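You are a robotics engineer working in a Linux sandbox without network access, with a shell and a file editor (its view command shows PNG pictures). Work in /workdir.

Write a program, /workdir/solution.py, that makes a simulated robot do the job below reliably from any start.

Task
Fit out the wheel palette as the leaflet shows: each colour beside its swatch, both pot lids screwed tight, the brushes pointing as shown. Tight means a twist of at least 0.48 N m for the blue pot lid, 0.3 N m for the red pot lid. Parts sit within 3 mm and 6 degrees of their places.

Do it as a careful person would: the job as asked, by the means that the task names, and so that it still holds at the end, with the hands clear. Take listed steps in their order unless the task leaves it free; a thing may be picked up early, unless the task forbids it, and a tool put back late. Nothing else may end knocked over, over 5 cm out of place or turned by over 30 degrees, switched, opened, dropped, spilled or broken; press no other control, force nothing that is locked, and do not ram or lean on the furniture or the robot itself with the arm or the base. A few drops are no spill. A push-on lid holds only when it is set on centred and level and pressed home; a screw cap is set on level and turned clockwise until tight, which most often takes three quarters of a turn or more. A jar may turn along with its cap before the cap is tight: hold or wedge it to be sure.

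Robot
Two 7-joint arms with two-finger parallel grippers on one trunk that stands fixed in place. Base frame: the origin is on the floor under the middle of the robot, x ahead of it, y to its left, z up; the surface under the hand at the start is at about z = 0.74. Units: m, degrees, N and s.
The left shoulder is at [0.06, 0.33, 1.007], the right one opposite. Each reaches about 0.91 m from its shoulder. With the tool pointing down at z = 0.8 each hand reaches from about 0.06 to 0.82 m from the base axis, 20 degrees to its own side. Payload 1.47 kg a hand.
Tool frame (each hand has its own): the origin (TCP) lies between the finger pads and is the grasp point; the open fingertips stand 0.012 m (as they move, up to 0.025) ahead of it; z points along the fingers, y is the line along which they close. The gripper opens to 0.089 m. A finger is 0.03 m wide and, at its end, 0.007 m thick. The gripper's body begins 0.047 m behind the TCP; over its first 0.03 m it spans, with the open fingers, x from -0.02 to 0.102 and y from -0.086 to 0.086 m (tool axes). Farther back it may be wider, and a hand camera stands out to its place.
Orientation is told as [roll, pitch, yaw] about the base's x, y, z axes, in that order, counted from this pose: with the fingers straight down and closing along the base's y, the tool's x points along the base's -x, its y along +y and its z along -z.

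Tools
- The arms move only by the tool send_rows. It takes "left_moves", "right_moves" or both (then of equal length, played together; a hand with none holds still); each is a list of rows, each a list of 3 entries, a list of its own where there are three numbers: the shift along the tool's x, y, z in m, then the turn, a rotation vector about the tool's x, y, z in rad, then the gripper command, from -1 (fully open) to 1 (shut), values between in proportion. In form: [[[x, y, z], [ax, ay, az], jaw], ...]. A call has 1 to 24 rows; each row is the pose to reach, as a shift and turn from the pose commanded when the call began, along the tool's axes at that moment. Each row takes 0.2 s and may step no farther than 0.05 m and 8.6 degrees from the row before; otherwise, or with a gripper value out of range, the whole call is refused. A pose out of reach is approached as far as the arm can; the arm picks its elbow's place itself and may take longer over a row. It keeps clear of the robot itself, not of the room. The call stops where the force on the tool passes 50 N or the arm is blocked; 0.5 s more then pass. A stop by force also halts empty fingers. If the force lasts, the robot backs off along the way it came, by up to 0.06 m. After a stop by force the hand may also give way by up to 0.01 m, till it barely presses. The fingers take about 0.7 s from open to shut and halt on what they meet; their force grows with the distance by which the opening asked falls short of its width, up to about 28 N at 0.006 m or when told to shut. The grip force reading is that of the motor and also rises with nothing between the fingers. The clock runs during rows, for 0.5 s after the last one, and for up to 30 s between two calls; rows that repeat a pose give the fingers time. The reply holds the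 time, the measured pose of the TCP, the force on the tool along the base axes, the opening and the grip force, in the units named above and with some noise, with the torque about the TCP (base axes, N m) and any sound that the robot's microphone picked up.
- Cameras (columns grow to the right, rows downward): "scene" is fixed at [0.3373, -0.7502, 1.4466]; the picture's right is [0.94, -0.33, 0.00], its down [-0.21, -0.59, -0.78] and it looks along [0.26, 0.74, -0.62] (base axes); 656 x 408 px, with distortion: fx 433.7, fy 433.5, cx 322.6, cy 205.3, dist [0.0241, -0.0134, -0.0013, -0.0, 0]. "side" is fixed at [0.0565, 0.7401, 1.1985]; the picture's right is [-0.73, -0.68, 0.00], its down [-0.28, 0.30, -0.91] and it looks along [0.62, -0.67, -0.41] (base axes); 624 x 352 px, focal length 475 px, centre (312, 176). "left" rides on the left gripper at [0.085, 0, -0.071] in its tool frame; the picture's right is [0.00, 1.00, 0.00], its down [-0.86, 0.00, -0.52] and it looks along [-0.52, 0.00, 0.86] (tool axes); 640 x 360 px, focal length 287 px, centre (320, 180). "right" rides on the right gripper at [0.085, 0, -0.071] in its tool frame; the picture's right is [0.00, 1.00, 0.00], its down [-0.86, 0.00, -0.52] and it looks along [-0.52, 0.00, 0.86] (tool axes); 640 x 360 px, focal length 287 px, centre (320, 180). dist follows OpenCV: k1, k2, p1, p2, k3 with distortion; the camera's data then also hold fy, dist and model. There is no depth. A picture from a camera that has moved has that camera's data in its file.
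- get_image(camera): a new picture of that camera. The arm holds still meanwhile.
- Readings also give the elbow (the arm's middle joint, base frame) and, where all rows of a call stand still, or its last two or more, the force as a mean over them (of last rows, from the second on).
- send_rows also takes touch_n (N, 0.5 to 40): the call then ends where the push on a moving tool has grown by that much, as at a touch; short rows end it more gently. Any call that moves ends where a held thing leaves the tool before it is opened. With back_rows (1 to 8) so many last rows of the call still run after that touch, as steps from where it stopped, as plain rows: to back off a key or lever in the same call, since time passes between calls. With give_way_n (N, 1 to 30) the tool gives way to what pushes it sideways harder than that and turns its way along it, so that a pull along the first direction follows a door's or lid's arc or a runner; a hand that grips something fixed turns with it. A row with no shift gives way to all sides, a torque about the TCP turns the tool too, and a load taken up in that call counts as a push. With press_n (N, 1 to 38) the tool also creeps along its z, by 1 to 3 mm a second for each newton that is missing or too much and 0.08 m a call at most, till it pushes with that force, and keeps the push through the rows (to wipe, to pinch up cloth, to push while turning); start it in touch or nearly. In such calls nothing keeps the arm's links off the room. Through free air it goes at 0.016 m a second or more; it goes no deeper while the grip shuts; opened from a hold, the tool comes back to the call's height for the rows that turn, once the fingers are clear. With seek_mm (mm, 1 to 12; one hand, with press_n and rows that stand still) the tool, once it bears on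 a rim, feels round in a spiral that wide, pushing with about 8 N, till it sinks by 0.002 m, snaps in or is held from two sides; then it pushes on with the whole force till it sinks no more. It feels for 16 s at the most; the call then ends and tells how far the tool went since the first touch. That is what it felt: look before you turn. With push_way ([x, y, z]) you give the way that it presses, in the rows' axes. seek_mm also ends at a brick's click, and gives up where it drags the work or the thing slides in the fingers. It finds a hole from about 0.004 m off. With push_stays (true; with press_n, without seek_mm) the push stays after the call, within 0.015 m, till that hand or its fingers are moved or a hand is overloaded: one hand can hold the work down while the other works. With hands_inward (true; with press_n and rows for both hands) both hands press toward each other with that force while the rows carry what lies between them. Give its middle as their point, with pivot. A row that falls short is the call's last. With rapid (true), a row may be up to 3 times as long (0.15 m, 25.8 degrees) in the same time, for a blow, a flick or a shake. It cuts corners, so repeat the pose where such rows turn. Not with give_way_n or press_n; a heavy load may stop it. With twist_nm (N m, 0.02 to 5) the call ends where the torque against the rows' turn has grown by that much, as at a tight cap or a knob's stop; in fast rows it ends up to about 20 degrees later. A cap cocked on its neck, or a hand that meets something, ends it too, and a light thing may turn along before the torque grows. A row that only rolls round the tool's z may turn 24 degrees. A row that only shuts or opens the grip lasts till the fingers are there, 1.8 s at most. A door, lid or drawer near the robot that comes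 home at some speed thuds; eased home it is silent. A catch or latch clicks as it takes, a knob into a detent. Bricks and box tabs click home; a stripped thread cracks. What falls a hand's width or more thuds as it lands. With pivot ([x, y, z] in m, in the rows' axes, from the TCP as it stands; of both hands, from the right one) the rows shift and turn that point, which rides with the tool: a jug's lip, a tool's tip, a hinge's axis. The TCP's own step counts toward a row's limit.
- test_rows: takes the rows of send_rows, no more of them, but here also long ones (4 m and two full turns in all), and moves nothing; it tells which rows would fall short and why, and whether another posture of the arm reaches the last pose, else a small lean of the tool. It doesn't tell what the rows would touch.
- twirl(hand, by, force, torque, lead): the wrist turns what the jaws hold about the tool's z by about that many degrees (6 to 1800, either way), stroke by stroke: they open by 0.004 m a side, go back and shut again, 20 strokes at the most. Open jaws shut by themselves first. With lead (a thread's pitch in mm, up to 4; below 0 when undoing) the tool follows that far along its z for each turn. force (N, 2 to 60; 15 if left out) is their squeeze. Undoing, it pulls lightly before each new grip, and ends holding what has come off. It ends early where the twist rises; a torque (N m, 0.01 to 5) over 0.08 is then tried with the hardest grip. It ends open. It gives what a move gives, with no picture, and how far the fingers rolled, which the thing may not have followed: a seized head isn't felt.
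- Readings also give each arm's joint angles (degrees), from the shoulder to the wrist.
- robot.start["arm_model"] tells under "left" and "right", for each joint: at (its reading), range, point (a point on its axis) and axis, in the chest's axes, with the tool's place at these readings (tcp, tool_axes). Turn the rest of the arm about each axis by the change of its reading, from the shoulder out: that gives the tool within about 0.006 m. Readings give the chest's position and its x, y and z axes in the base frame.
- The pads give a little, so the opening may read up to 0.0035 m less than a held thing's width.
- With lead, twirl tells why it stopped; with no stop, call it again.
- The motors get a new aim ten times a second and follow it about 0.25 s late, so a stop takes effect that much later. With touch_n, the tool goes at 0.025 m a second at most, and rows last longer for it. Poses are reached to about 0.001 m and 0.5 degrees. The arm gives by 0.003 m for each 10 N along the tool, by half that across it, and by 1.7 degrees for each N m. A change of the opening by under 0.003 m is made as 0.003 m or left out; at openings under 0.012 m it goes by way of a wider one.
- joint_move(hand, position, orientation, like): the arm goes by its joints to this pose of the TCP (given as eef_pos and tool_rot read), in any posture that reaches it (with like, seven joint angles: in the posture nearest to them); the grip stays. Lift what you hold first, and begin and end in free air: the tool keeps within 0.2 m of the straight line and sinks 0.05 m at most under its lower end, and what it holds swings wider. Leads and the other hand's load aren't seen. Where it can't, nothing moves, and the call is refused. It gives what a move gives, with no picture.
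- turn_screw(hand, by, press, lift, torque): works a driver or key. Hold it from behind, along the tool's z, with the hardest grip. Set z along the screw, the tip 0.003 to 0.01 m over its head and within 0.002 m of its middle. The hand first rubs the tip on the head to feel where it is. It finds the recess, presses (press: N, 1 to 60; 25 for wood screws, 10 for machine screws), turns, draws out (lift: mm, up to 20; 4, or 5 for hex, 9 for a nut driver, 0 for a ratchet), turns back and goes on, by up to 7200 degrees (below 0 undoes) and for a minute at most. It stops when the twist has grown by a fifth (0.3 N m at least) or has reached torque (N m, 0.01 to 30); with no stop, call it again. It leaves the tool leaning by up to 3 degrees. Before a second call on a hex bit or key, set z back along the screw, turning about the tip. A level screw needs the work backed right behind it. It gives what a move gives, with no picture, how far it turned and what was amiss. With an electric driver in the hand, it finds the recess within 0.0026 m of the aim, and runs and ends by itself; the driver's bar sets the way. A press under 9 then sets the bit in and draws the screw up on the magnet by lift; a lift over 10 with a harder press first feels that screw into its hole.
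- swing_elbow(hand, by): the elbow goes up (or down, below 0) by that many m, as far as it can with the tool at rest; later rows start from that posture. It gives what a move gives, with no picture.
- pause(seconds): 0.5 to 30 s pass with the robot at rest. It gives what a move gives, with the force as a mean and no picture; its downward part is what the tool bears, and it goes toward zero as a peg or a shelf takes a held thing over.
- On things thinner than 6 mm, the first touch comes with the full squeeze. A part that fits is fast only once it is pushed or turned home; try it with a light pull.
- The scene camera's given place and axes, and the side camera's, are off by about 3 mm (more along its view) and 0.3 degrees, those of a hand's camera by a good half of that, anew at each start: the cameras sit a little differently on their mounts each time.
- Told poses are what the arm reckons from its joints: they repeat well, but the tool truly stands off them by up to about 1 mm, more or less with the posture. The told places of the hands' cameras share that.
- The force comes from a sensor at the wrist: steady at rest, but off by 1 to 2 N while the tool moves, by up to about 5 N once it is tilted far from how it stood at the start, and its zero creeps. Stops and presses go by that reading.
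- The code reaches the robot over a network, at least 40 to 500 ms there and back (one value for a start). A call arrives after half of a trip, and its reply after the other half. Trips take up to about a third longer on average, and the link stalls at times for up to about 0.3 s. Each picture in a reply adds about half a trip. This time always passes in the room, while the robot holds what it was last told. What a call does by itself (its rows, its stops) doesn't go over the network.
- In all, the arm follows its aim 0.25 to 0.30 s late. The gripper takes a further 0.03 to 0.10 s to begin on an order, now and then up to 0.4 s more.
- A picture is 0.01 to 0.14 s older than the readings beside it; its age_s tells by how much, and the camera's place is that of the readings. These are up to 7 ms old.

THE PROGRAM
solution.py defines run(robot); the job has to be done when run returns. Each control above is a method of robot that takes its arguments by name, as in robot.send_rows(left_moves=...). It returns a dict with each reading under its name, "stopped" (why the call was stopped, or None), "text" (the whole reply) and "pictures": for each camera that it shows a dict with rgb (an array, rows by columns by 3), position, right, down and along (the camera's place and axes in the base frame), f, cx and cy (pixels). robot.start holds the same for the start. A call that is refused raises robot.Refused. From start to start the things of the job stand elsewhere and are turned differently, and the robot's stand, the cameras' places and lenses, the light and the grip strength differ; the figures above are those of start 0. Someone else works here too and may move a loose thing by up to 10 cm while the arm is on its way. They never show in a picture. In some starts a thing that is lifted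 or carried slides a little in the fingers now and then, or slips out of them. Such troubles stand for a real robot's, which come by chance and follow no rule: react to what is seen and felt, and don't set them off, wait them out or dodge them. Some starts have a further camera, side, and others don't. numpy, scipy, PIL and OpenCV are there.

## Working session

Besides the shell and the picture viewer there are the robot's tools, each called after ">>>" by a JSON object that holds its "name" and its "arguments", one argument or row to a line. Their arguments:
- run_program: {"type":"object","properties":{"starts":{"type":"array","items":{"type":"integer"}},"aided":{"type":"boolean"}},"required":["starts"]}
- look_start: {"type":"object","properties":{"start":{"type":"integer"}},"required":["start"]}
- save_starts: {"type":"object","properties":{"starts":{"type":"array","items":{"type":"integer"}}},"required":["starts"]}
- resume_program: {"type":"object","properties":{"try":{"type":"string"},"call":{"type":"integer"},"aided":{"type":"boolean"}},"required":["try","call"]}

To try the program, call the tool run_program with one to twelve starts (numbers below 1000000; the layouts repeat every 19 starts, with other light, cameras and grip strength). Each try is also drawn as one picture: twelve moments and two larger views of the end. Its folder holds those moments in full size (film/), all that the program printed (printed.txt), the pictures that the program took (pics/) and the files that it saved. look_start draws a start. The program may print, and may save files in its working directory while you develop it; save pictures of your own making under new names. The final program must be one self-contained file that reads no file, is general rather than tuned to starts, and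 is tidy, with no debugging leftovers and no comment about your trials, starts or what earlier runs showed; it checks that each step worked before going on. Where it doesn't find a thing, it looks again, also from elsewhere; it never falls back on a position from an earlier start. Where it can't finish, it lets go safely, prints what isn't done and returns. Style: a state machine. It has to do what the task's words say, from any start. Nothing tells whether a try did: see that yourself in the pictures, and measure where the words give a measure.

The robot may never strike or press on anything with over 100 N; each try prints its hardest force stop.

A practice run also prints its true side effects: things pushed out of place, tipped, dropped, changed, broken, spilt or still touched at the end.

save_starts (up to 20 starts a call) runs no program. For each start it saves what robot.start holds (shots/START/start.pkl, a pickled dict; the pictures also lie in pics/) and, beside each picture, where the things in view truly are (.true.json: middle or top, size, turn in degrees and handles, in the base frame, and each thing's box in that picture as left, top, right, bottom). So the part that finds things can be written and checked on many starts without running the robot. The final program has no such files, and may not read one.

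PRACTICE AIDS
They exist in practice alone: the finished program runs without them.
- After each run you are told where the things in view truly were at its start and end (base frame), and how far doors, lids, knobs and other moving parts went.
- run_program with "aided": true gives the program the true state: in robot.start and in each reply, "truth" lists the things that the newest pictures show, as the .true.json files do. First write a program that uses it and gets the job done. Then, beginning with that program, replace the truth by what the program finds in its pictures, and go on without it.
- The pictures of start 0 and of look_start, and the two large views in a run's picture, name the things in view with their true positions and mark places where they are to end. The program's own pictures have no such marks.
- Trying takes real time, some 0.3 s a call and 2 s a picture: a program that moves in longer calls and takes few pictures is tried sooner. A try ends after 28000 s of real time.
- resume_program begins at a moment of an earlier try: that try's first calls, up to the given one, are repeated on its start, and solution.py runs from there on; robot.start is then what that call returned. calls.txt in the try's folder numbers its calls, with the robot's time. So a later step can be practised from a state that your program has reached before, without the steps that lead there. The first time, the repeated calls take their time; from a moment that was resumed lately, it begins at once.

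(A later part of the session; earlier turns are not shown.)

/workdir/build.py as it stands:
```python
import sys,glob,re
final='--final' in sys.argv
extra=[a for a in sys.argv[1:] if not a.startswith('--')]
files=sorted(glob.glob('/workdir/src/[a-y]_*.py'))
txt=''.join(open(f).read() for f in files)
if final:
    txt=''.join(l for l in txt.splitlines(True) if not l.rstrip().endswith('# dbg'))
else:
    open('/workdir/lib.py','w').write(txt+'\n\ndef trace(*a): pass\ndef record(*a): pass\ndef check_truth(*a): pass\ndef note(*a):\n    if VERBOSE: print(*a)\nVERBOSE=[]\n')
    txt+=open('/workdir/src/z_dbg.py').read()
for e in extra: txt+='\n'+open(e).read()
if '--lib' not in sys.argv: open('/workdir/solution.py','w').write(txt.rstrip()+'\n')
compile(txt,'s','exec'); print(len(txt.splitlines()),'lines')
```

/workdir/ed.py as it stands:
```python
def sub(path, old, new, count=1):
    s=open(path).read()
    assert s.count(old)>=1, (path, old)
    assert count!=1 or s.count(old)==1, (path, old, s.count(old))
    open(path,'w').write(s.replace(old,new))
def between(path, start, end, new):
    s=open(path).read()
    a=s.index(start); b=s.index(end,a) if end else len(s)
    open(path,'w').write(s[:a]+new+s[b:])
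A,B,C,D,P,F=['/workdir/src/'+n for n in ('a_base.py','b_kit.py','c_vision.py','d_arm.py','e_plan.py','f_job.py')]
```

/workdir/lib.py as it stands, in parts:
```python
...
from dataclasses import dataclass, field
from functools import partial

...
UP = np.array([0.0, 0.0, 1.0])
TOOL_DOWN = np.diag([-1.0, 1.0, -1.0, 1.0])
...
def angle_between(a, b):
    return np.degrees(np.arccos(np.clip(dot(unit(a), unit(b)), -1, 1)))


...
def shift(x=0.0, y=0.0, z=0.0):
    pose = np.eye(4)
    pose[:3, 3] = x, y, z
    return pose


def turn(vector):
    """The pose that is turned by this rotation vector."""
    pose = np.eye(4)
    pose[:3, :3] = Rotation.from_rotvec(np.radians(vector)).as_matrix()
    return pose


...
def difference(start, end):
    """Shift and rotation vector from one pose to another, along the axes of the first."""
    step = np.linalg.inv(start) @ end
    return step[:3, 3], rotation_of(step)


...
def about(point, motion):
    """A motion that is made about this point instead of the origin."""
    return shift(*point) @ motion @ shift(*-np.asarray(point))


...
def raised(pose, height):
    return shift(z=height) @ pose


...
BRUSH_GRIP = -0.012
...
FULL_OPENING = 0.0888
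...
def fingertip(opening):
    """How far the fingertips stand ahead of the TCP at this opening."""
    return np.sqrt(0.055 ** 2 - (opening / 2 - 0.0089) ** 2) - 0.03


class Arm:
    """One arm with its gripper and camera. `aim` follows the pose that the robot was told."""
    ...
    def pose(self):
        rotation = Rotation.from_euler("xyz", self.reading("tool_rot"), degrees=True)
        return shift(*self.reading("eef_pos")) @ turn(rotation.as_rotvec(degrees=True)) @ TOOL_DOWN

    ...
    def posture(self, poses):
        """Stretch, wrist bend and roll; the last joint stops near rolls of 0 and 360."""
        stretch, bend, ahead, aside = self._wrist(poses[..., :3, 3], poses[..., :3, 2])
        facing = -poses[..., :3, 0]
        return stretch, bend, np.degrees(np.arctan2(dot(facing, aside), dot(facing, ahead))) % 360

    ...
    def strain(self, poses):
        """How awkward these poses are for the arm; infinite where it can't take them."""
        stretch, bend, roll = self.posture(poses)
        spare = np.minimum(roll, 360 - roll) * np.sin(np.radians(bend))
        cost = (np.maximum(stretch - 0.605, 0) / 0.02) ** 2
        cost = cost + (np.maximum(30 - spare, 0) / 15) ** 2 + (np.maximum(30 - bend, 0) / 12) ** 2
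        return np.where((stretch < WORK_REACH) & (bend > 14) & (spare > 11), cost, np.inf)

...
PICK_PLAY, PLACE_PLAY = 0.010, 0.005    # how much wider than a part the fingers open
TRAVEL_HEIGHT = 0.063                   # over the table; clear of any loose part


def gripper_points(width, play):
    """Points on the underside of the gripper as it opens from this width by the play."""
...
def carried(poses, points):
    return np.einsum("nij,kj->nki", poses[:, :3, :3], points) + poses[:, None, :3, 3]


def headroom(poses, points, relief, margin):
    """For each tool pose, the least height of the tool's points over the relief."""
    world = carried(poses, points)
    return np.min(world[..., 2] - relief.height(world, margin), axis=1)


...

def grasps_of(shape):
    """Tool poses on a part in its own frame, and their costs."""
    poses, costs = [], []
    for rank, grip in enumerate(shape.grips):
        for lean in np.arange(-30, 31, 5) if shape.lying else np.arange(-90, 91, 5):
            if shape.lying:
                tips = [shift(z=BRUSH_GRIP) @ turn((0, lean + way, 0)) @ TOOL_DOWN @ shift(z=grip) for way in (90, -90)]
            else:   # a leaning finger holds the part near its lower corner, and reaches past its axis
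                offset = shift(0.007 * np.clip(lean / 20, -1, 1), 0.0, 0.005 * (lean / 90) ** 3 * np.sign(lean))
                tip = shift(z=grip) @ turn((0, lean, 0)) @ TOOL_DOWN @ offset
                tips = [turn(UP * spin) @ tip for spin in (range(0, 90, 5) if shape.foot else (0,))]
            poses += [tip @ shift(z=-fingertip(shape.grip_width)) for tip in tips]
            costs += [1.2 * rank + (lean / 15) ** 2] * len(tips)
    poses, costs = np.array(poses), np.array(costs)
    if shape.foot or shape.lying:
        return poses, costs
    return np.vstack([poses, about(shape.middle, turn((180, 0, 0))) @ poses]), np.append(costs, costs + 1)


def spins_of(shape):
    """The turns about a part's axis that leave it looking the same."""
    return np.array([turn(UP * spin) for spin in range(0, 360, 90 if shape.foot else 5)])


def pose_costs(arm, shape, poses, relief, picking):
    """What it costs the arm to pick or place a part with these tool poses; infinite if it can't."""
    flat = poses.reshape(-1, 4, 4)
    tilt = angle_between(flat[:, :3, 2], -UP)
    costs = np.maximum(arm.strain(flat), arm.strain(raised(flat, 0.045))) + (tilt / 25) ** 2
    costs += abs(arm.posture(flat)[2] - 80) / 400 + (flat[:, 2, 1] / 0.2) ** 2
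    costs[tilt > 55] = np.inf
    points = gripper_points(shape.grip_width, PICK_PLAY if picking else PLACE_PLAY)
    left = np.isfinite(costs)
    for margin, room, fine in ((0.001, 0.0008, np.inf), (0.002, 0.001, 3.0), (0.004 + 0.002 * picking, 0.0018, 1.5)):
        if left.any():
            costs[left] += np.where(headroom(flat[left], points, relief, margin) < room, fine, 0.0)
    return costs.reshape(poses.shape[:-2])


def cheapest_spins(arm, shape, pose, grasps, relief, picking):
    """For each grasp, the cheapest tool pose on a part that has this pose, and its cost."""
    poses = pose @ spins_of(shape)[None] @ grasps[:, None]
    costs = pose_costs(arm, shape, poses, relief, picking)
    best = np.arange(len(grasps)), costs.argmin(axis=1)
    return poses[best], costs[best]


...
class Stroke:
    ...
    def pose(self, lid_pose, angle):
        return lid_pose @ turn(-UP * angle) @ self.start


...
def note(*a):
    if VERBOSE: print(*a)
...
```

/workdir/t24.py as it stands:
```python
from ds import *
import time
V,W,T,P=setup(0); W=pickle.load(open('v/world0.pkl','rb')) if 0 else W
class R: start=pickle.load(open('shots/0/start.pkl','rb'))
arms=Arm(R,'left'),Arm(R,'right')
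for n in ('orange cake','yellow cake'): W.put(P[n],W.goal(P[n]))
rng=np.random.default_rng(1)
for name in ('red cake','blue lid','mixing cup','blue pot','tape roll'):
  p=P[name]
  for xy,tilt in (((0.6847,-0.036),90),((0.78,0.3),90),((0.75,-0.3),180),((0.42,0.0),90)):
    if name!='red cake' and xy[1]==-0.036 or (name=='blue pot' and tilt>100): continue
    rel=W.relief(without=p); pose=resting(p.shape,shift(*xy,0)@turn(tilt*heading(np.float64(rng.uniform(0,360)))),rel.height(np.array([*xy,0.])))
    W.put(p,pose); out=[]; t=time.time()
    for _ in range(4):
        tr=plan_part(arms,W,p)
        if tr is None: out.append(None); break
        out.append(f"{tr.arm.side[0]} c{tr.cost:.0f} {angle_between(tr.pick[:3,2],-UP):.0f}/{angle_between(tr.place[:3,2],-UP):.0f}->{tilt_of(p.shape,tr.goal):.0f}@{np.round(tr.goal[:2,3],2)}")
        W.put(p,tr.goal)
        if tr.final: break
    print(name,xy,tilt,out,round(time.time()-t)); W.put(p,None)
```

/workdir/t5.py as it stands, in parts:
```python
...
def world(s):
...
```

View /workdir/v/m.png

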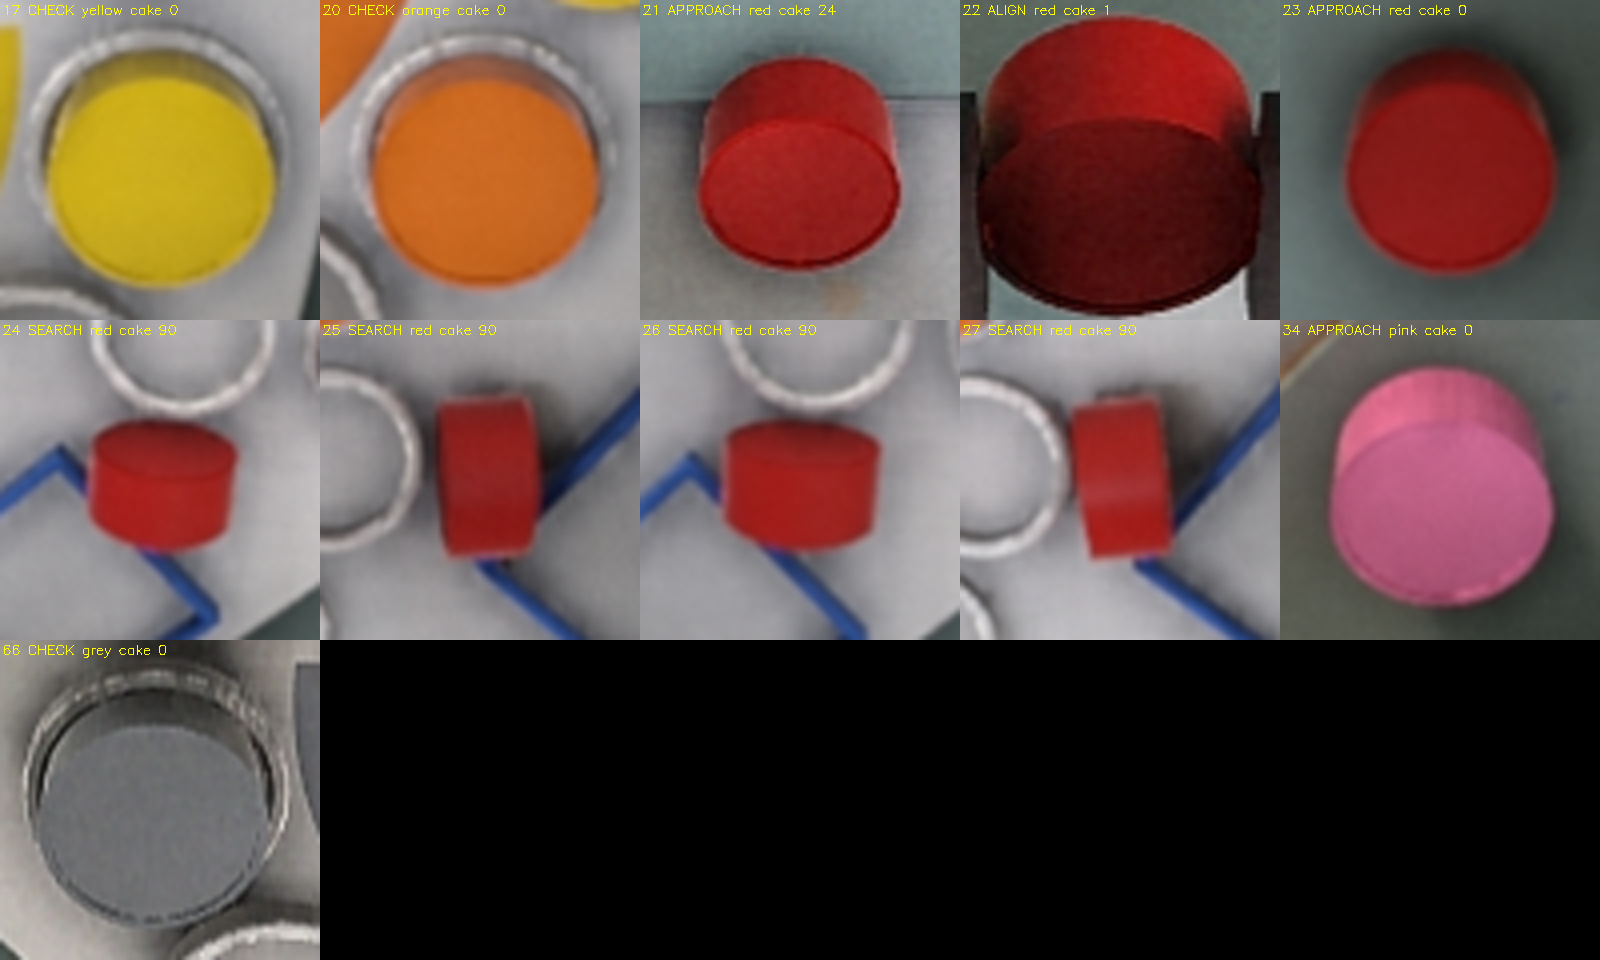

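```bash
cd /workdir && export OMP_NUM_THREADS=1 OPENBLAS_NUM_THREADS=1; cp -r src old/src_v3; python - <<'E'
from ed import *
between(P,'def grasps_of(shape):','def spins_of','''@cache
def grasps_of(shape):
    """Tool poses on a part in its own frame, and their costs."""
    poses, costs = [], []
    for rank, grip in enumerate(shape.grips):
        for lean in np.arange(-30, 31, 5) if shape.lying else np.arange(-90, 91, 5):
            if shape.lying:
                tips = [shift(z=BRUSH_GRIP) @ turn((0, lean + way, 0)) @ TOOL_DOWN @ shift(z=grip) for way in (90, -90)]
            else:   # a leaning finger holds the part near its lower corner, and reaches past its axis
                corner, past = 0.007 * np.clip(lean / 20, -1, 1), 0.005 * abs(lean / 90) ** 3
                tips = [turn(UP * spin) @ shift(z=grip) @ turn((0, lean, 0)) @ TOOL_DOWN @ shift(aside, 0.0, past)
                        for spin in (range(0, 90, 5) if shape.foot else (0,))
                        for aside in (corner, 0.2 * corner)[:1 + (35 <= abs(lean) <= 55)]]
            poses += [tip @ shift(z=-fingertip(shape.grip_width)) for tip in tips]
            costs += [1.2 * rank + (lean / 15) ** 2] * len(tips)
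    poses, costs = np.array(poses), np.array(costs)
    if shape.foot or shape.lying:
        return poses, costs
    return np.vstack([poses, about(shape.middle, turn((180, 0, 0))) @ poses]), np.append(costs, costs + 1)


''')
between(P,'def pose_costs','def cheapest_spins','''def pose_costs(arm, shape, poses, relief, picking):
    """What it costs the arm to pick or place a part with these tool poses; infinite if it can't."""
    tilt = angle_between(poses[..., :3, 2], -UP)
    costs = np.where(tilt < STEEPEST, (tilt / 25) ** 2 + (poses[..., 2, 1] / 0.2) ** 2, np.inf)
    left = costs < 30
    costs[~left] = np.inf
    costs[left] += np.maximum(arm.strain(poses[left]), arm.strain(raised(poses[left], 0.045)))
    costs[left] += abs(arm.posture(poses[left])[2] - 80) / 400
    points = gripper_points(shape.grip_width, PICK_PLAY if picking else PLACE_PLAY)
    for margin, room, fine in ((0.001, 0.0008, np.inf), (0.002, 0.001, 3.0), (0.004 + 0.002 * picking, 0.0018, 1.5)):
        left = np.isfinite(costs)
        if left.any():
            costs[left] += np.where(headroom(poses[left], points, relief, margin) < room, fine, 0.0)
    return costs


''')
sub(P,'''TRAVEL_HEIGHT = 0.063                   # over the table; clear of any loose part
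''','''TRAVEL_HEIGHT = 0.063                   # over the table; clear of any loose part
STEEPEST = 56                           # how far the tool may lean from upright
''')
sub(P,'''def spins_of(shape):''','''@cache
def spins_of(shape):''')
sub(A,'from functools import partial','from functools import cache, partial')
sub(P,'''    return np.einsum("nij,kj->nki", poses[:, :3, :3], points) + poses[:, None, :3, 3]''','''    return points @ poses[:, :3, :3].transpose(0, 2, 1) + poses[:, None, :3, 3]''')
E
python --version; python build.py --lib; sed -i 's/W.put(p,None)$/W.put(p,None); W.rests.clear()/' t24.py; time python t24.py
```

```text
Python 3.13.15
1690 lines
red cake (0.6847, -0.036) 90 ['l c16 55/35->0@[ 0.59 -0.22]', 'r c0 0/0->0@[ 0.66 -0.01]'] 5
red cake (0.78, 0.3) 90 [None] 1
red cake (0.75, -0.3) 180 ['r c18 35/55->90@[ 0.65 -0.27]', 'r c16 50/40->0@[ 0.47 -0.08]', 'r c0 0/0->0@[ 0.66 -0.01]'] 10
red cake (0.42, 0.0) 90 ['l c18 50/40->0@[ 0.51 -0.22]', 'r c0 0/0->0@[ 0.66 -0.01]'] 6
blue lid (0.78, 0.3) 90 ['l c17 50/50->90@[0.59 0.23]', 'r c12 55/35->0@[ 0.7  -0.08]'] 8
blue lid (0.75, -0.3) 180 ['r c17 35/55->90@[ 0.59 -0.23]', 'l c12 55/35->0@[ 0.7  -0.08]'] 9
blue lid (0.42, 0.0) 90 ['l c17 55/35->0@[ 0.55 -0.28]', 'r c0 0/0->0@[ 0.7  -0.08]'] 5
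mixing cup (0.78, 0.3) 90 ['l c19 36/35->90@[0.57 0.23]', 'r c12 55/35->0@[0.51 0.28]', 'l c0 0/0->0@[0.62 0.06]'] 11
mixing cup (0.75, -0.3) 180 ['r c13 35/55->90@[ 0.57 -0.23]', 'l c12 55/35->0@[ 0.39 -0.22]', 'l c0 0/0->0@[0.62 0.06]'] 13
mixing cup (0.42, 0.0) 90 ['r c14 55/35->0@[0.57 0.22]', 'l c0 0/0->0@[0.62 0.06]'] 8
blue pot (0.78, 0.3) 90 ['l c23 25/25->90@[0.59 0.24]', 'r c12 55/35->0@[0.39 0.16]', 'r c0 5/5->0@[ 0.7  -0.08]'] 6
blue pot (0.42, 0.0) 90 ['r c13 55/35->0@[ 0.49 -0.26]', 'r c0 0/0->0@[ 0.7  -0.08]'] 5
tape roll (0.78, 0.3) 90 ['l c17 50/50->90@[0.59 0.23]', 'r c12 55/35->0@[0.47 0.2 ]', 'r c0 0/0->0@[ 0.62 -0.08]'] 11
tape roll (0.75, -0.3) 180 ['r c14 35/55->90@[ 0.65 -0.27]', 'r c12 55/35->0@[ 0.69 -0.34]', 'r c0 0/0->0@[ 0.62 -0.08]'] 13
tape roll (0.42, 0.0) 90 ['l c16 56/35->0@[ 0.59 -0.22]', 'r c0 0/0->0@[ 0.62 -0.08]'] 7
real	1m59.790s
user	1m58.435s
sys	0m1.312s
```

```bash
cd /workdir && grep -n -B8 -A6 '^LOST' runs/015_start23/trace.txt | cut -c1-330; cat x_look.py | head -30; cat tr.sh; cat t20.py | head -40
```

```text
207-   plan right 1 3.8 [10, 10]
208-GRASP red cake
209-    172.1 r n3 [0.6538, 0.0966, 0.8306] [-0.3, 10.1, -140.0] miss [-0.7 -0.   1.3] 0.3 F[-0.1, -0.5, 0.3] M[0.08, 0.0, 0.0] w0.0405 0.1 st0.616 j6 78.7/55 j7 -28.9/-5 j5 78.9   
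210-    174.6 r n3 [0.6542, 0.0967, 0.7844] [0.1, 10.2, -140.0] miss [-0.3  0.1  0.3] 0.2 F[0.0, 0.0, 0.5] M[0.0, 0.01, 0.0] w0.0405 0.1 st0.613 j6 73.9/50 j7 -29.7/-5 j5 79.7 {'touch_n': 5.0}  
211-    175.7 r n1 [0.654, 0.097, 0.7845] [0.1, 10.2, -139.9] miss [-0.5  0.4  0.4] 0.2 F[-0.3, -0.2, 0.4] M[0.04, -0.03, 0.0] w0.0297 28.3 st0.613 j6 73.9/50 j7 -29.7/-5 j5 79.7   
212-CARRY red cake
213-    176.9 r n2 [0.6541, 0.0968, 0.8402] [0.1, 10.2, -139.9] miss [-0.4  0.2  0.7] 0.2 F[-0.2, 0.0, -0.2] M[0.0, -0.03, -0.01] w0.0297 27.9 st0.616 j6 79.2/56 j7 -28.6/-5 j5 78.4   
214-    179.1 r n9 [0.6643, -0.2155, 0.8406] [0.0, 10.1, -105.0] miss [-0.4 -0.2  1.1] 0.1 F[0.4, -0.1, -0.2] M[0.02, 0.05, 0.01] w0.0 20.5 st0.527 j6 83.3/49 j7 -103.9/-76 j5 76.9  stopped in row 9 (right hand): the held thing left the tool; the commanded pose is now the measured one 
215:LOST red cake
216-    180.1 r n1 [0.6643, -0.2154, 0.8406] [0.0, 10.0, -105.0] miss [0.  0.1 0. ] 0.1 F[-0.2, 0.2, -0.2] M[-0.02, -0.03, -0.01] w0.0348 0.0 st0.527 j6 83.2/49 j7 -103.9/-76 j5 76.9   
217-SEARCH red cake
218-    180.9 r n1 [0.6641, -0.2153, 0.8583] [0.0, 10.0, -105.0] miss [-0.2  0.2 -0.6] 0.1 F[-0.1, -0.2, 0.1] M[0.04, -0.01, -0.01] w0.0348 0.1 st0.529 j6 84.3/52 j7 -103.2/-75 j5 75.3   
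219-    183.8 r n11 [0.6715, -0.2195, 0.9205] [0.0, 0.1, -39.8] miss [0.4 0.3 0.3] 0.1 F[0.1, 0.2, 0.1] M[-0.04, 0.02, -0.01] w0.0884 0.1 st0.569 j6 88.9/67 j7 -159.6/-130 j5 61.1   
220-  picture 24 right
221-    187.7 r n15 [0.6579, -0.2203, 0.9197] [0.2, 0.0, -139.5] miss [-0.3 -0.3 -0.5] 0.2 F[0.1, -0.2, 0.3] M[0.03, 0.02, -0.01] w0.0884 0.0 st0.555 j6 93.8/65 j7 -63.4/-30 j5 68.7   
def run(robot):
    job, state = Job(robot), State.FIND_PALETTE
    while state is not State.CHOOSE:
        note(state.name); state = getattr(job, state.value)()
    W = job.world; job.use(job.arms[1]); arm = job.arm
    _pickle.dump((W.palette, W.mat, {p.name: p.pose for p in W.parts}), open('world.pkl', 'wb'))
    red = [p for p in W.parts if p.name == 'red brush'][0]
    note('BRUSH')
    for along in (-0.09, -0.06, -0.02, 0.02, 0.045, 0.068, 0.09):
        p = apply(red.pose, (0, 0, along))
        pose = shift(p[0] + 0.075, p[1], 0.83) @ turn(UP * -3) @ TOOL_DOWN
        job.look_from(pose)
    note('LEAFLET')
    m = W.mat[:3, 3]
    arm.settle_at(shift(m[0] + 0.05, m[1] - 0.15, 0.92) @ TOOL_DOWN)
    for dy, dx, dz, pitch in ((-0.15, 0.17, 0.85, 31), (-0.13, 0.185, 0.835, 31), (-0.15, 0.19, 0.835, 31), (-0.17, 0.19, 0.84, 31), (-0.16, 0.195, 0.85, 25), (-0.14, 0.195, 0.85, 25),
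                              (0.0, 0.185, 0.84, 31), (0.13, 0.17, 0.84, 31)):
        arm.settle_at(shift(m[0] + dx, m[1] + dy, dz) @ turn((0, -pitch, 0)) @ TOOL_DOWN, touch_n=3.0)
        arm.look()
    arm.settle_at(shift(m[0] + 0.05, m[1], 0.92) @ TOOL_DOWN)
#!/bin/bash
grep -v '^ *[0-9.]* [lr] n\|picture\|  seed\|flat' $1/trace.txt | sed 's/np.float64//g; s/array//g; s/np\.//g; s/  */ /g; s/[][(),]//g; s/ 0\./ ./g; s/-0\./-./g; s/  */ /g; s/palette/pal/' | cut -c1-200 | tr '\n' '|' | sed 's/|\([A-Z]\)/\n\1/g' | grep -v '^\(CHOOSE\|PLAN\|RELEASE\|GRASP\|CARRY\)[a-z ]*$' | cut -c1-${2:-330}
import re,glob,sys,numpy as np
np.set_printoptions(precision=2,suppress=True,linewidth=200)
num=r'-?\d+\.?\d*(?:e-?\d+)?'
S={}
for run in sorted(sum([glob.glob(f'runs/{a}*') for a in sys.argv[1:]],[])):
    L=open(run+'/trace.txt').read().replace('np.float64','').splitlines(); st=None; fresh=False
    for i,l in enumerate(L):
        if l[:1].isupper():
            st=l
            if l.startswith('GRASP'): fresh=True
        if l.startswith('   held') and 'brush' not in st:
            v=np.array([float(x) for x in re.findall(num,l)]); t=[float(x) for x in re.findall(num,L[i+1])] if 'TRUTH' in L[i+1] else None
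            kind=st.split()[-1]
            if fresh: S.setdefault(kind,[]).append(v)
            if abs(v[1])>1.6 or (v[6]-v[0]>0.15 and kind!='lid') or (t and max(map(abs,t[:3]))>1.3) or (t and t[4]>2):
                print(run[5:],st,'' if fresh else 'again',v[[0,1]],v[[6,7,9,10]],t)
            fresh=False
for k,v in S.items(): print(k,len(v),np.median(v,0)[[0,1,6,7,9,10]],np.std(v,0)[[1,7,9,10,5]])
```

```bash
cd /workdir && export OMP_NUM_THREADS=1 OPENBLAS_NUM_THREADS=1; cat > x_drop.py <<'E'
# practice only: lets go of some parts during the carry, to exercise the recovery
DROP_SHARE = {'cake': 0.3, 'cup': 1, 'pot': 0.5, 'lid': 0.5, 'roll': 1, 'brush': 0.5}
def prepare(job):
    rng = np.random.default_rng(int(abs(job.arms[0].pose[:3, 3]).sum() * 1e6) + 1)
    todo = {p for p in job.world.parts if rng.random() < DROP_SHARE[p.name.split()[-1]]}
    note('   drops', [p.name for p in todo])
    follow = Arm.follow
    def dropping(arm, poses, **options):
        if job.held is not None and job.part in todo and len(poses) > 4 and not options and np.hypot(*(poses[-1] - arm.aim)[:2, 3]) > 0.05:
            todo.discard(job.part)
            k = int(rng.integers(0, len(poses) - 1))
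            opening = 1 - 2 * (arm.width + 0.012) / FULL_OPENING
            batch = poses[:k + 3][:24]
            rows = [[m.tolist(), np.radians(s).tolist(), 1.0 if i < k else opening] for i, (m, s) in enumerate(difference(arm.aim, p) for p in batch)]
            arm.reply = arm.robot.send_rows(**{f"{arm.side}_moves": rows})
            note('DROP', job.part.name, k, len(poses))
            arm.aim = arm.pose
            follow(arm, [arm.aim])
            arm.reply['stopped'] = 'left the tool'
            return False
        return follow(arm, poses, **options)
    Arm.follow = dropping
E
python t3.py 2>&1 | tail -30 | cut -c1-250; cat t3.py
```

```text
0 13.5s red pot:0.61[0.7285,-0.2908,0.7705]y0.1 red lid:0.80[0.6022,-0.2091,0.7543] red brush:0.63[0.5055,-0.2941,0.7717][-0.  1.  0.] blue:0.72/1.2 blue lid:0.77[0.614,-0.2942,0.7543] tape:0.80/0.4 mixi:0.59/1.0 black brush:0.66[0.5496,-0.2942,0.771
2 17.8s red pot:0.62[0.7275,-0.4855,0.7708]y0.8 red lid:0.78[0.6416,-0.4089,0.7545] red brush:0.66[0.5052,-0.491,0.7729][-0.01  1.    0.  ] !!blue:0.70/2.0 blue lid:0.79[0.6527,-0.5201,0.7545] tape:0.84/0.8/t22v22 mixi:0.51/1.8 black brush:0.64[0.549
8 14.2s red pot:0.68[0.7285,-0.34,0.7705]y89.9 red lid:0.85[0.623,-0.2609,0.7542] red brush:0.61[0.5056,-0.3439,0.7715][-0.  1.  0.] blue:0.76/0.7 blue lid:0.78[0.6432,-0.3399,0.7542] tape:0.83/0.8/t13v13 mixi:0.72/0.5 black brush:0.67[0.5497,-0.3438
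11 12.4s red pot:0.77[0.7782,-0.2902,0.7706]y0.1 red lid:0.81[0.693,-0.2129,0.7543] red brush:0.68[0.5555,-0.294,0.7714][-0.  1.  0.] blue:0.79/0.7 blue lid:0.78[0.6931,-0.2898,0.7543] tape:0.83/0.2 mixi:0.69/0.3 black brush:0.73[0.5995,-0.294,0.7712
12 13.6s red pot:0.60[0.7779,-0.4407,0.7706]y0.2 red lid:0.75[0.6754,-0.3588,0.7544] red brush:0.61[0.5551,-0.4442,0.7722][-0.  1.  0.] blue:0.68/1.5 blue lid:0.76[0.6737,-0.4357,0.7544] tape:0.73/0.8 !!mixi:0.58/2.7/t16v15 black brush:0.65[0.5989,-0
13 12.5s red pot:0.68[0.7118,-0.3856,0.7704]y73.2 red lid:0.78[0.6423,-0.3132,0.7542] red brush:0.63[0.5048,-0.3941,0.7716][ 0.  1. -0.] blue:0.63/0.7 blue lid:0.81[0.6422,-0.3906,0.7542] tape:0.82/0.7/t18v18 mixi:0.64/0.5 black brush:0.63[0.5489,-0.
16 14.3s red pot:0.69[0.7274,-0.3913,0.7706]y89.7 red lid:0.76[0.6423,-0.3134,0.7544] red brush:0.65[0.5045,-0.3942,0.7718][0. 1. 0.] blue:0.74/1.3 blue lid:0.82[0.612,-0.4241,0.7544] tape:0.78/1.8 mixi:0.71/0.7 black brush:0.67[0.5487,-0.3943,0.7713
17 12.5s red pot:0.75[0.7779,-0.3405,0.7704]y0.1 red lid:0.81[0.6567,-0.2597,0.7541] red brush:0.62[0.5552,-0.3442,0.7711][0. 1. 0.] blue:0.73/0.6 blue lid:0.80[0.6667,-0.3453,0.7541] tape:0.86/1.3 mixi:0.75/0.9/t20v20 black brush:0.66[0.5991,-0.3442
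20 14.9s red pot:0.63[0.7281,-0.3397,0.7705]y0.2 red lid:0.75[0.6426,-0.2624,0.7542] red brush:0.64[0.5053,-0.3435,0.7714][-0.  1.  0.] blue:0.62/0.5 blue lid:0.75[0.6425,-0.3395,0.7542] tape:0.80/0.7/t13v13 mixi:0.75/0.5 black brush:0.67[0.5494,-0.3
23 14.3s red pot:0.62[0.7285,-0.4906,0.7707]y0.0 red lid:0.76[0.6431,-0.413,0.7544] red brush:0.70[0.5055,-0.4938,0.7719][-0.  1.  0.] blue:0.68/1.2 blue lid:0.81[0.6142,-0.4811,0.7544] tape:0.79/0.8 mixi:0.62/0.9 black brush:0.68[0.5497,-0.4936,0.77
28 14.0s red pot:0.64[0.7308,-0.3956,0.7704]y0.2 red lid:0.75[0.6561,-0.3129,0.7542] red brush:0.60[0.5078,-0.399,0.7715][-0.  1.  0.] blue:0.72/0.6 blue lid:0.80[0.6452,-0.3954,0.7542] tape:0.80/0.6 mixi:0.67/0.5 black brush:0.68[0.5518,-0.3989,0.77
44 12.5s red pot:0.62[0.7296,-0.2821,0.7705]y89.8 red lid:0.77[0.6449,-0.2041,0.7543] red brush:0.57[0.5068,-0.2849,0.7715][0. 1. 0.] blue:0.71/0.5 blue lid:0.77[0.6251,-0.3242,0.7543] tape:0.82/0.7/t14v14 mixi:0.66/0.1 black brush:0.61[0.5509,-0.285
from ds import *
import time,sys,lib
if len(sys.argv)>1: lib.VERBOSE.append(1)
NAME={'mixing cup':'mixing cup','tape roll':'masking tape roll','blue pot':'blue water pot'}
def one(s):
    run=RUNS[s]
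    pal,mat,ls=pickle.load(open(f'v/cal{s}.pkl','rb'))
    V=views_of(run,lenses=dict(left=ls[0],right=ls[1])); W=World(); W.palette=pal; W.mat=mat; T=truth(s)
    t0=time.time(); out=[]
    for p in sorted(W.parts,key=lambda p:(p.shape is CAKE,-angle_between(np.array(p.colour),np.ones(3)),p.colour[0])):
        p.pose=find_part(W,p,V,mat[:2,3]-(0.34,0.5),mat[:2,3]+(0.24,0.5),False,0.4)
        n=NAME.get(p.name,p.name.replace('cake','colour cake'))
        if p.pose is None: out.append(f'!!{p.name}:NONE'); continue
        if n in T:
            d=(p.middle-T[n]['centre'])*1e3; tl=tilt_of(p.shape,p.pose)
            bad='!!' if np.linalg.norm(d)>2 or abs(tl-T[n]['tilt'])>5 else ''
            out.append(f"{bad}{p.name[:4]}:{p.score:.2f}/{np.linalg.norm(d):.1f}"+(f"/t{tl:.0f}v{T[n]['tilt']}" if tl>0.5 or T[n]['tilt'] else ''))
        else: out.append(f'{p.name}:{p.score:.2f}'+str(np.round(p.middle,4).tolist()).replace(' ','')+(f'{np.round(p.pose[:3,2],2)}' if p.shape.lying else f'y{yaw(p.pose)%90:.1f}' if p.shape.foot else ''))
    pickle.dump(W,open(f'v/world{s}.pkl','wb'))
    return ' '.join([str(s),'%.1fs'%(time.time()-t0),*out])
if __name__=='__main__':
    from multiprocessing import Pool
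    cv2.setNumThreads(1)
    for r in Pool(2).imap(one,[int(a) for a in sys.argv[1:]] or sorted(RUNS)): print(r)
```

```bash
cd /workdir && python build.py x_drop.py
```

```text
1713 lines
```

>>> {"name": "run_program", "arguments": {
  "starts": [1,4,6,9,10,14],
  "aided": true
}}

```text
start 1: the program ran to its end; ended at 1766 s after 861 calls; force stops 1, the hardest at 53 N; side effects: none; picture: runs/016_start1/film.png
truly, at the start (base frame, m): wheel palette middle [0.623, -0.05, 0.765], turned -90.0 degrees; green colour cake middle [0.35, 0.052, 0.748], turned -154.0 degrees; pink colour cake middle [0.435, 0.266, 0.753], turned -123.0 degrees; black colour cake middle [0.436, 0.204, 0.754], turned -144.0 degrees; yellow colour cake middle [0.618, 0.291, 0.756], turned 159.0 degrees; blue colour cake middle [0.685, 0.311, 0.756], turned -98.0 degrees; brown colour cake middle [0.563, 0.173, 0.756], turned 90.0 degrees; red colour cake middle [0.737, 0.328, 0.756], turned 111.0 degrees; grey colour cake middle [0.643, 0.203, 0.756], turned -164.0 degrees; teal colour cake middle [0.7, 0.186, 0.756], turned 24.0 degrees; orange colour cake middle [0.77, 0.271, 0.753], turned 9.0 degrees; beige colour cake middle [0.72, 0.237, 0.756], turned -180.0 degrees; purple colour cake middle [0.755, 0.19, 0.756], turned 82.0 degrees; mixing cup middle [0.73, -0.427, 0.759], turned -109.0 degrees; masking tape roll middle [0.599, -0.461, 0.753], turned 8.0 degrees; blue water pot middle [0.728, -0.263, 0.77], turned -90.0 degrees
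truly, at the end (base frame, m): wheel palette middle [0.623, -0.05, 0.765], turned -90.0 degrees; green colour cake middle [0.552, 0.05, 0.77], turned -169.0 degrees; pink colour cake middle [0.623, -0.075, 0.77], turned -148.0 degrees; black colour cake middle [0.695, 0.05, 0.77], turned 88.0 degrees; yellow colour cake middle [0.706, 0.008, 0.77], turned -145.0 degrees; blue colour cake middle [0.551, -0.033, 0.77], turned -78.0 degrees; brown colour cake middle [0.623, 0.091, 0.77], turned 45.0 degrees; red colour cake middle [0.665, -0.064, 0.77], turned 171.0 degrees; grey colour cake middle [0.665, 0.08, 0.77], turned -134.0 degrees; teal colour cake middle [0.54, 0.008, 0.77], turned 30.0 degrees; orange colour cake middle [0.695, -0.033, 0.77], turned -3.0 degrees; beige colour cake middle [0.582, 0.081, 0.77], turned -122.0 degrees; purple colour cake middle [0.581, -0.064, 0.77], turned 137.0 degrees; mixing cup middle [0.623, 0.009, 0.773], turned -109.0 degrees; masking tape roll middle [0.624, -0.128, 0.771], turned 162.0 degrees; blue water pot middle [0.695, -0.128, 0.784], turned -91.0 degrees
The palette is fitted out.

start 4: the program ran to its end; ended at 2267 s after 984 calls; force stops 0; side effects: none; picture: runs/016_start4/film.png
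truly, at the start (base frame, m): wheel palette middle [0.623, -0.2, 0.765], turned -90.0 degrees; green colour cake middle [0.544, 0.158, 0.756], turned -111.0 degrees; pink colour cake middle [0.468, -0.019, 0.756], turned 24.0 degrees; black colour cake middle [0.359, 0.171, 0.748], turned 122.0 degrees; yellow colour cake middle [0.667, 0.096, 0.756], turned -130.0 degrees; blue colour cake middle [0.563, 0.089, 0.756], turned 90.0 degrees; brown colour cake middle [0.563, 0.023, 0.756], turned 90.0 degrees; red colour cake middle [0.685, 0.204, 0.753], turned 136.0 degrees; grey colour cake middle [0.755, 0.201, 0.754], turned 130.0 degrees; teal colour cake middle [0.659, 0.038, 0.756], turned -2.0 degrees; orange colour cake middle [0.619, 0.167, 0.756], turned -40.0 degrees; beige colour cake middle [0.726, 0.103, 0.756], turned 118.0 degrees; purple colour cake middle [0.742, 0.026, 0.756], turned 131.0 degrees; mixing cup middle [0.728, -0.56, 0.759], turned 90.0 degrees; masking tape roll middle [0.613, -0.578, 0.757], turned 133.0 degrees; blue water pot middle [0.728, -0.413, 0.77], turned -90.0 degrees
truly, at the end (base frame, m): wheel palette middle [0.623, -0.2, 0.765], turned -90.0 degrees; green colour cake middle [0.551, -0.1, 0.77], turned -130.0 degrees; pink colour cake middle [0.624, -0.224, 0.77], turned -61.0 degrees; black colour cake middle [0.695, -0.1, 0.77], turned 82.0 degrees; yellow colour cake middle [0.707, -0.141, 0.77], turned -81.0 degrees; blue colour cake middle [0.552, -0.183, 0.77], turned 64.0 degrees; brown colour cake middle [0.623, -0.059, 0.77], turned 75.0 degrees; red colour cake middle [0.665, -0.214, 0.77], turned 40.0 degrees; grey colour cake middle [0.665, -0.07, 0.77], turned 74.0 degrees; teal colour cake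 middle [0.54, -0.141, 0.77], turned 20.0 degrees; orange colour cake middle [0.695, -0.184, 0.77], turned 174.0 degrees; beige colour cake middle [0.581, -0.07, 0.77], turned 22.0 degrees; purple colour cake middle [0.582, -0.214, 0.77], turned 133.0 degrees; mixing cup middle [0.706, -0.414, 0.762], turned 138.0 degrees; masking tape roll middle [0.623, -0.278, 0.771], turned 166.0 degrees; blue water pot middle [0.755, -0.405, 0.77], turned -95.0 degrees
Not done: mixing cup, blue pot, blue lid, black brush

start 6: the program ran to its end; ended at 1758 s after 965 calls; force stops 0; side effects: none; picture: runs/016_start6/film.png
truly, at the start (base frame, m): wheel palette middle [0.626, 0.008, 0.765], turned -90.0 degrees; green colour cake middle [0.448, 0.258, 0.756], turned -5.0 degrees; pink colour cake middle [0.512, 0.347, 0.756], turned -120.0 degrees; black colour cake middle [0.454, 0.165, 0.756], turned -167.0 degrees; yellow colour cake middle [0.752, 0.39, 0.756], turned -20.0 degrees; blue colour cake middle [0.59, 0.282, 0.756], turned 8.0 degrees; brown colour cake middle [0.567, 0.231, 0.756], turned 90.0 degrees; red colour cake middle [0.695, 0.302, 0.756], turned 92.0 degrees; grey colour cake middle [0.636, 0.308, 0.756], turned 89.0 degrees; teal colour cake middle [0.665, 0.245, 0.756], turned 132.0 degrees; orange colour cake middle [0.697, 0.39, 0.756], turned -103.0 degrees; beige colour cake middle [0.592, 0.357, 0.756], turned 179.0 degrees; purple colour cake middle [0.726, 0.245, 0.756], turned 91.0 degrees; mixing cup middle [0.729, -0.352, 0.759], turned 90.0 degrees; masking tape roll middle [0.43, -0.161, 0.754], turned -30.0 degrees; blue water pot middle [0.73, -0.205, 0.77], turned -90.0 degrees
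truly, at the end (base frame, m): wheel palette middle [0.625, 0.008, 0.765], turned -90.0 degrees; green colour cake middle [0.554, 0.107, 0.77], turned -21.0 degrees; pink colour cake middle [0.625, -0.018, 0.77], turned -156.0 degrees; black colour cake middle [0.698, 0.106, 0.77], turned 99.0 degrees; yellow colour cake middle [0.709, 0.065, 0.77], turned -135.0 degrees; blue colour cake middle [0.554, 0.024, 0.77], turned 33.0 degrees; brown colour cake middle [0.626, 0.149, 0.77], turned 95.0 degrees; red colour cake middle [0.666, -0.007, 0.77], turned 64.0 degrees; grey colour cake middle [0.668, 0.137, 0.77], turned 109.0 degrees; teal colour cake middle [0.543, 0.066, 0.77], turned 137.0 degrees; orange colour cake middle [0.697, 0.024, 0.77], turned 20.0 degrees; beige colour cake middle [0.585, 0.137, 0.77], turned 144.0 degrees; purple colour cake middle [0.584, -0.006, 0.77], turned 35.0 degrees; mixing cup middle [0.626, 0.065, 0.773], turned 154.0 degrees; masking tape roll middle [0.625, -0.071, 0.771], turned -7.0 degrees; blue water pot middle [0.697, -0.071, 0.784], turned -92.0 degrees
Not done: red brush

start 9: the program ran to its end; ended at 1162 s after 607 calls; force stops 0; side effects: none; picture: runs/016_start9/film.png
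truly, at the start (base frame, m): wheel palette middle [0.625, -0.105, 0.765], turned -90.0 degrees; green colour cake middle [0.487, 0.284, 0.756], turned 93.0 degrees; pink colour cake middle [0.406, 0.287, 0.748], turned -175.0 degrees; black colour cake middle [0.473, 0.049, 0.756], turned 24.0 degrees; yellow colour cake middle [0.772, 0.208, 0.753], turned 122.0 degrees; blue colour cake middle [0.64, 0.198, 0.756], turned 142.0 degrees; brown colour cake middle [0.575, 0.125, 0.756], turned 128.0 degrees; red colour cake middle [0.773, 0.271, 0.753], turned 8.0 degrees; grey colour cake middle [0.646, 0.274, 0.756], turned -119.0 degrees; teal colour cake middle [0.586, 0.191, 0.756], turned 3.0 degrees; orange colour cake middle [0.709, 0.298, 0.753], turned 71.0 degrees; beige colour cake middle [0.701, 0.195, 0.756], turned -108.0 degrees; purple colour cake middle [0.691, 0.122, 0.756], turned 147.0 degrees; mixing cup middle [0.73, -0.465, 0.759], turned 90.0 degrees; masking tape roll middle [0.664, -0.483, 0.757], turned 80.0 degrees; blue water pot middle [0.73, -0.318, 0.77], turned -90.0 degrees
truly, at the end (base frame, m): wheel palette middle [0.625, -0.105, 0.765], turned -90.0 degrees; green colour cake middle [0.554, -0.005, 0.77], turned 8.0 degrees; pink colour cake middle [0.625, -0.13, 0.77], turned -145.0 degrees; black colour cake middle [0.697, -0.006, 0.77], turned -41.0 degrees; yellow colour cake middle [0.708, -0.047, 0.77], turned -41.0 degrees; blue colour cake middle [0.553, -0.088, 0.77], turned 5.0 degrees; brown colour cake middle [0.626, 0.036, 0.77], turned 143.0 degrees; red colour cake middle [0.667, -0.118, 0.77], turned -149.0 degrees; grey colour cake middle [0.667, 0.025, 0.77], turned -93.0 degrees; teal colour cake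 middle [0.542, -0.047, 0.77], turned 13.0 degrees; orange colour cake middle [0.697, -0.088, 0.77], turned -62.0 degrees; beige colour cake middle [0.584, 0.025, 0.77], turned -128.0 degrees; purple colour cake middle [0.584, -0.119, 0.77], turned 107.0 degrees; mixing cup middle [0.625, -0.047, 0.773], turned 126.0 degrees; masking tape roll middle [0.626, -0.183, 0.771], turned 115.0 degrees; blue water pot middle [0.697, -0.183, 0.784], turned -91.0 degrees
The palette is fitted out.

start 10: the program ran to its end; ended at 1315 s after 699 calls; force stops 0; side effects: none; picture: runs/016_start10/film.png
truly, at the start (base frame, m): wheel palette middle [0.623, -0.1, 0.765], turned -90.0 degrees; green colour cake middle [0.366, 0.077, 0.748], turned -142.0 degrees; pink colour cake middle [0.49, 0.242, 0.756], turned -150.0 degrees; black colour cake middle [0.436, 0.163, 0.754], turned 99.0 degrees; yellow colour cake middle [0.563, 0.255, 0.756], turned 90.0 degrees; blue colour cake middle [0.581, 0.109, 0.756], turned 88.0 degrees; brown colour cake middle [0.752, 0.302, 0.754], turned -7.0 degrees; red colour cake middle [0.744, 0.243, 0.756], turned -16.0 degrees; grey colour cake middle [0.633, 0.189, 0.756], turned 90.0 degrees; teal colour cake middle [0.588, 0.178, 0.756], turned 172.0 degrees; orange colour cake middle [0.688, 0.238, 0.756], turned 38.0 degrees; beige colour cake middle [0.761, 0.186, 0.756], turned 140.0 degrees; purple colour cake middle [0.648, 0.14, 0.756], turned -87.0 degrees; mixing cup middle [0.728, -0.46, 0.759], turned 90.0 degrees; masking tape roll middle [0.627, -0.542, 0.749], turned -77.0 degrees; blue water pot middle [0.728, -0.313, 0.77], turned -90.0 degrees
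truly, at the end (base frame, m): wheel palette middle [0.623, -0.099, 0.765], turned -90.0 degrees; green colour cake middle [0.551, 0.0, 0.77], turned -163.0 degrees; pink colour cake middle [0.623, -0.124, 0.77], turned -119.0 degrees; black colour cake middle [0.695, 0.001, 0.77], turned -15.0 degrees; yellow colour cake middle [0.706, -0.041, 0.77], turned 135.0 degrees; blue colour cake middle [0.552, -0.082, 0.77], turned 72.0 degrees; brown colour cake middle [0.624, 0.042, 0.77], turned -77.0 degrees; red colour cake middle [0.665, -0.112, 0.77], turned 20.0 degrees; grey colour cake middle [0.665, 0.032, 0.77], turned 126.0 degrees; teal colour cake middle [0.541, -0.041, 0.77], turned -169.0 degrees; orange colour cake middle [0.696, -0.082, 0.77], turned 72.0 degrees; beige colour cake middle [0.582, 0.031, 0.77], turned 5.0 degrees; purple colour cake middle [0.581, -0.113, 0.77], turned -127.0 degrees; mixing cup middle [0.624, -0.041, 0.773], turned -173.0 degrees; masking tape roll middle [0.623, -0.176, 0.771], turned -37.0 degrees; blue water pot middle [0.695, -0.177, 0.784], turned -91.0 degrees
The palette is fitted out.

start 14: the program ran to its end; ended at 1024 s after 603 calls; force stops 0; side effects: none; picture: runs/016_start14/film.png
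truly, at the start (base frame, m): wheel palette middle [0.623, -0.2, 0.765], turned -90.0 degrees; green colour cake middle [0.384, 0.112, 0.748], turned 76.0 degrees; pink colour cake middle [0.376, -0.089, 0.748], turned -49.0 degrees; black colour cake middle [0.464, -0.088, 0.756], turned -109.0 degrees; yellow colour cake middle [0.576, 0.205, 0.753], turned -60.0 degrees; blue colour cake middle [0.56, 0.075, 0.756], turned -51.0 degrees; brown colour cake middle [0.563, 0.023, 0.756], turned 90.0 degrees; red colour cake middle [0.683, 0.106, 0.756], turned -93.0 degrees; grey colour cake middle [0.644, 0.187, 0.756], turned -36.0 degrees; teal colour cake middle [0.633, 0.023, 0.756], turned 90.0 degrees; orange colour cake middle [0.759, 0.102, 0.756], turned -152.0 degrees; beige colour cake middle [0.711, 0.169, 0.756], turned 74.0 degrees; purple colour cake middle [0.703, 0.023, 0.756], turned 90.0 degrees; mixing cup middle [0.73, -0.594, 0.759], turned 110.0 degrees; masking tape roll middle [0.58, -0.641, 0.749], turned 179.0 degrees; blue water pot middle [0.728, -0.413, 0.77], turned -90.0 degrees
truly, at the end (base frame, m): wheel palette middle [0.627, -0.196, 0.765], turned -91.0 degrees; green colour cake middle [0.558, -0.095, 0.77], turned 54.0 degrees; pink colour cake middle [0.626, -0.221, 0.77], turned -136.0 degrees; black colour cake middle [0.701, -0.098, 0.77], turned -121.0 degrees; yellow colour cake middle [0.711, -0.14, 0.77], turned -30.0 degrees; blue colour cake middle [0.556, -0.178, 0.77], turned 117.0 degrees; brown colour cake middle [0.63, -0.055, 0.77], turned 81.0 degrees; red colour cake middle [0.668, -0.211, 0.77], turned -60.0 degrees; grey colour cake middle [0.672, -0.067, 0.77], turned 27.0 degrees; teal colour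 cake middle [0.545, -0.136, 0.77], turned 93.0 degrees; orange colour cake middle [0.699, -0.181, 0.77], turned -169.0 degrees; beige colour cake middle [0.589, -0.066, 0.77], turned 58.0 degrees; purple colour cake middle [0.585, -0.209, 0.77], turned 179.0 degrees; mixing cup middle [0.628, -0.138, 0.773], turned -148.0 degrees; masking tape roll middle [0.625, -0.274, 0.771], turned -152.0 degrees; blue water pot middle [0.697, -0.276, 0.784], turned -93.0 degrees
The palette is fitted out.
```

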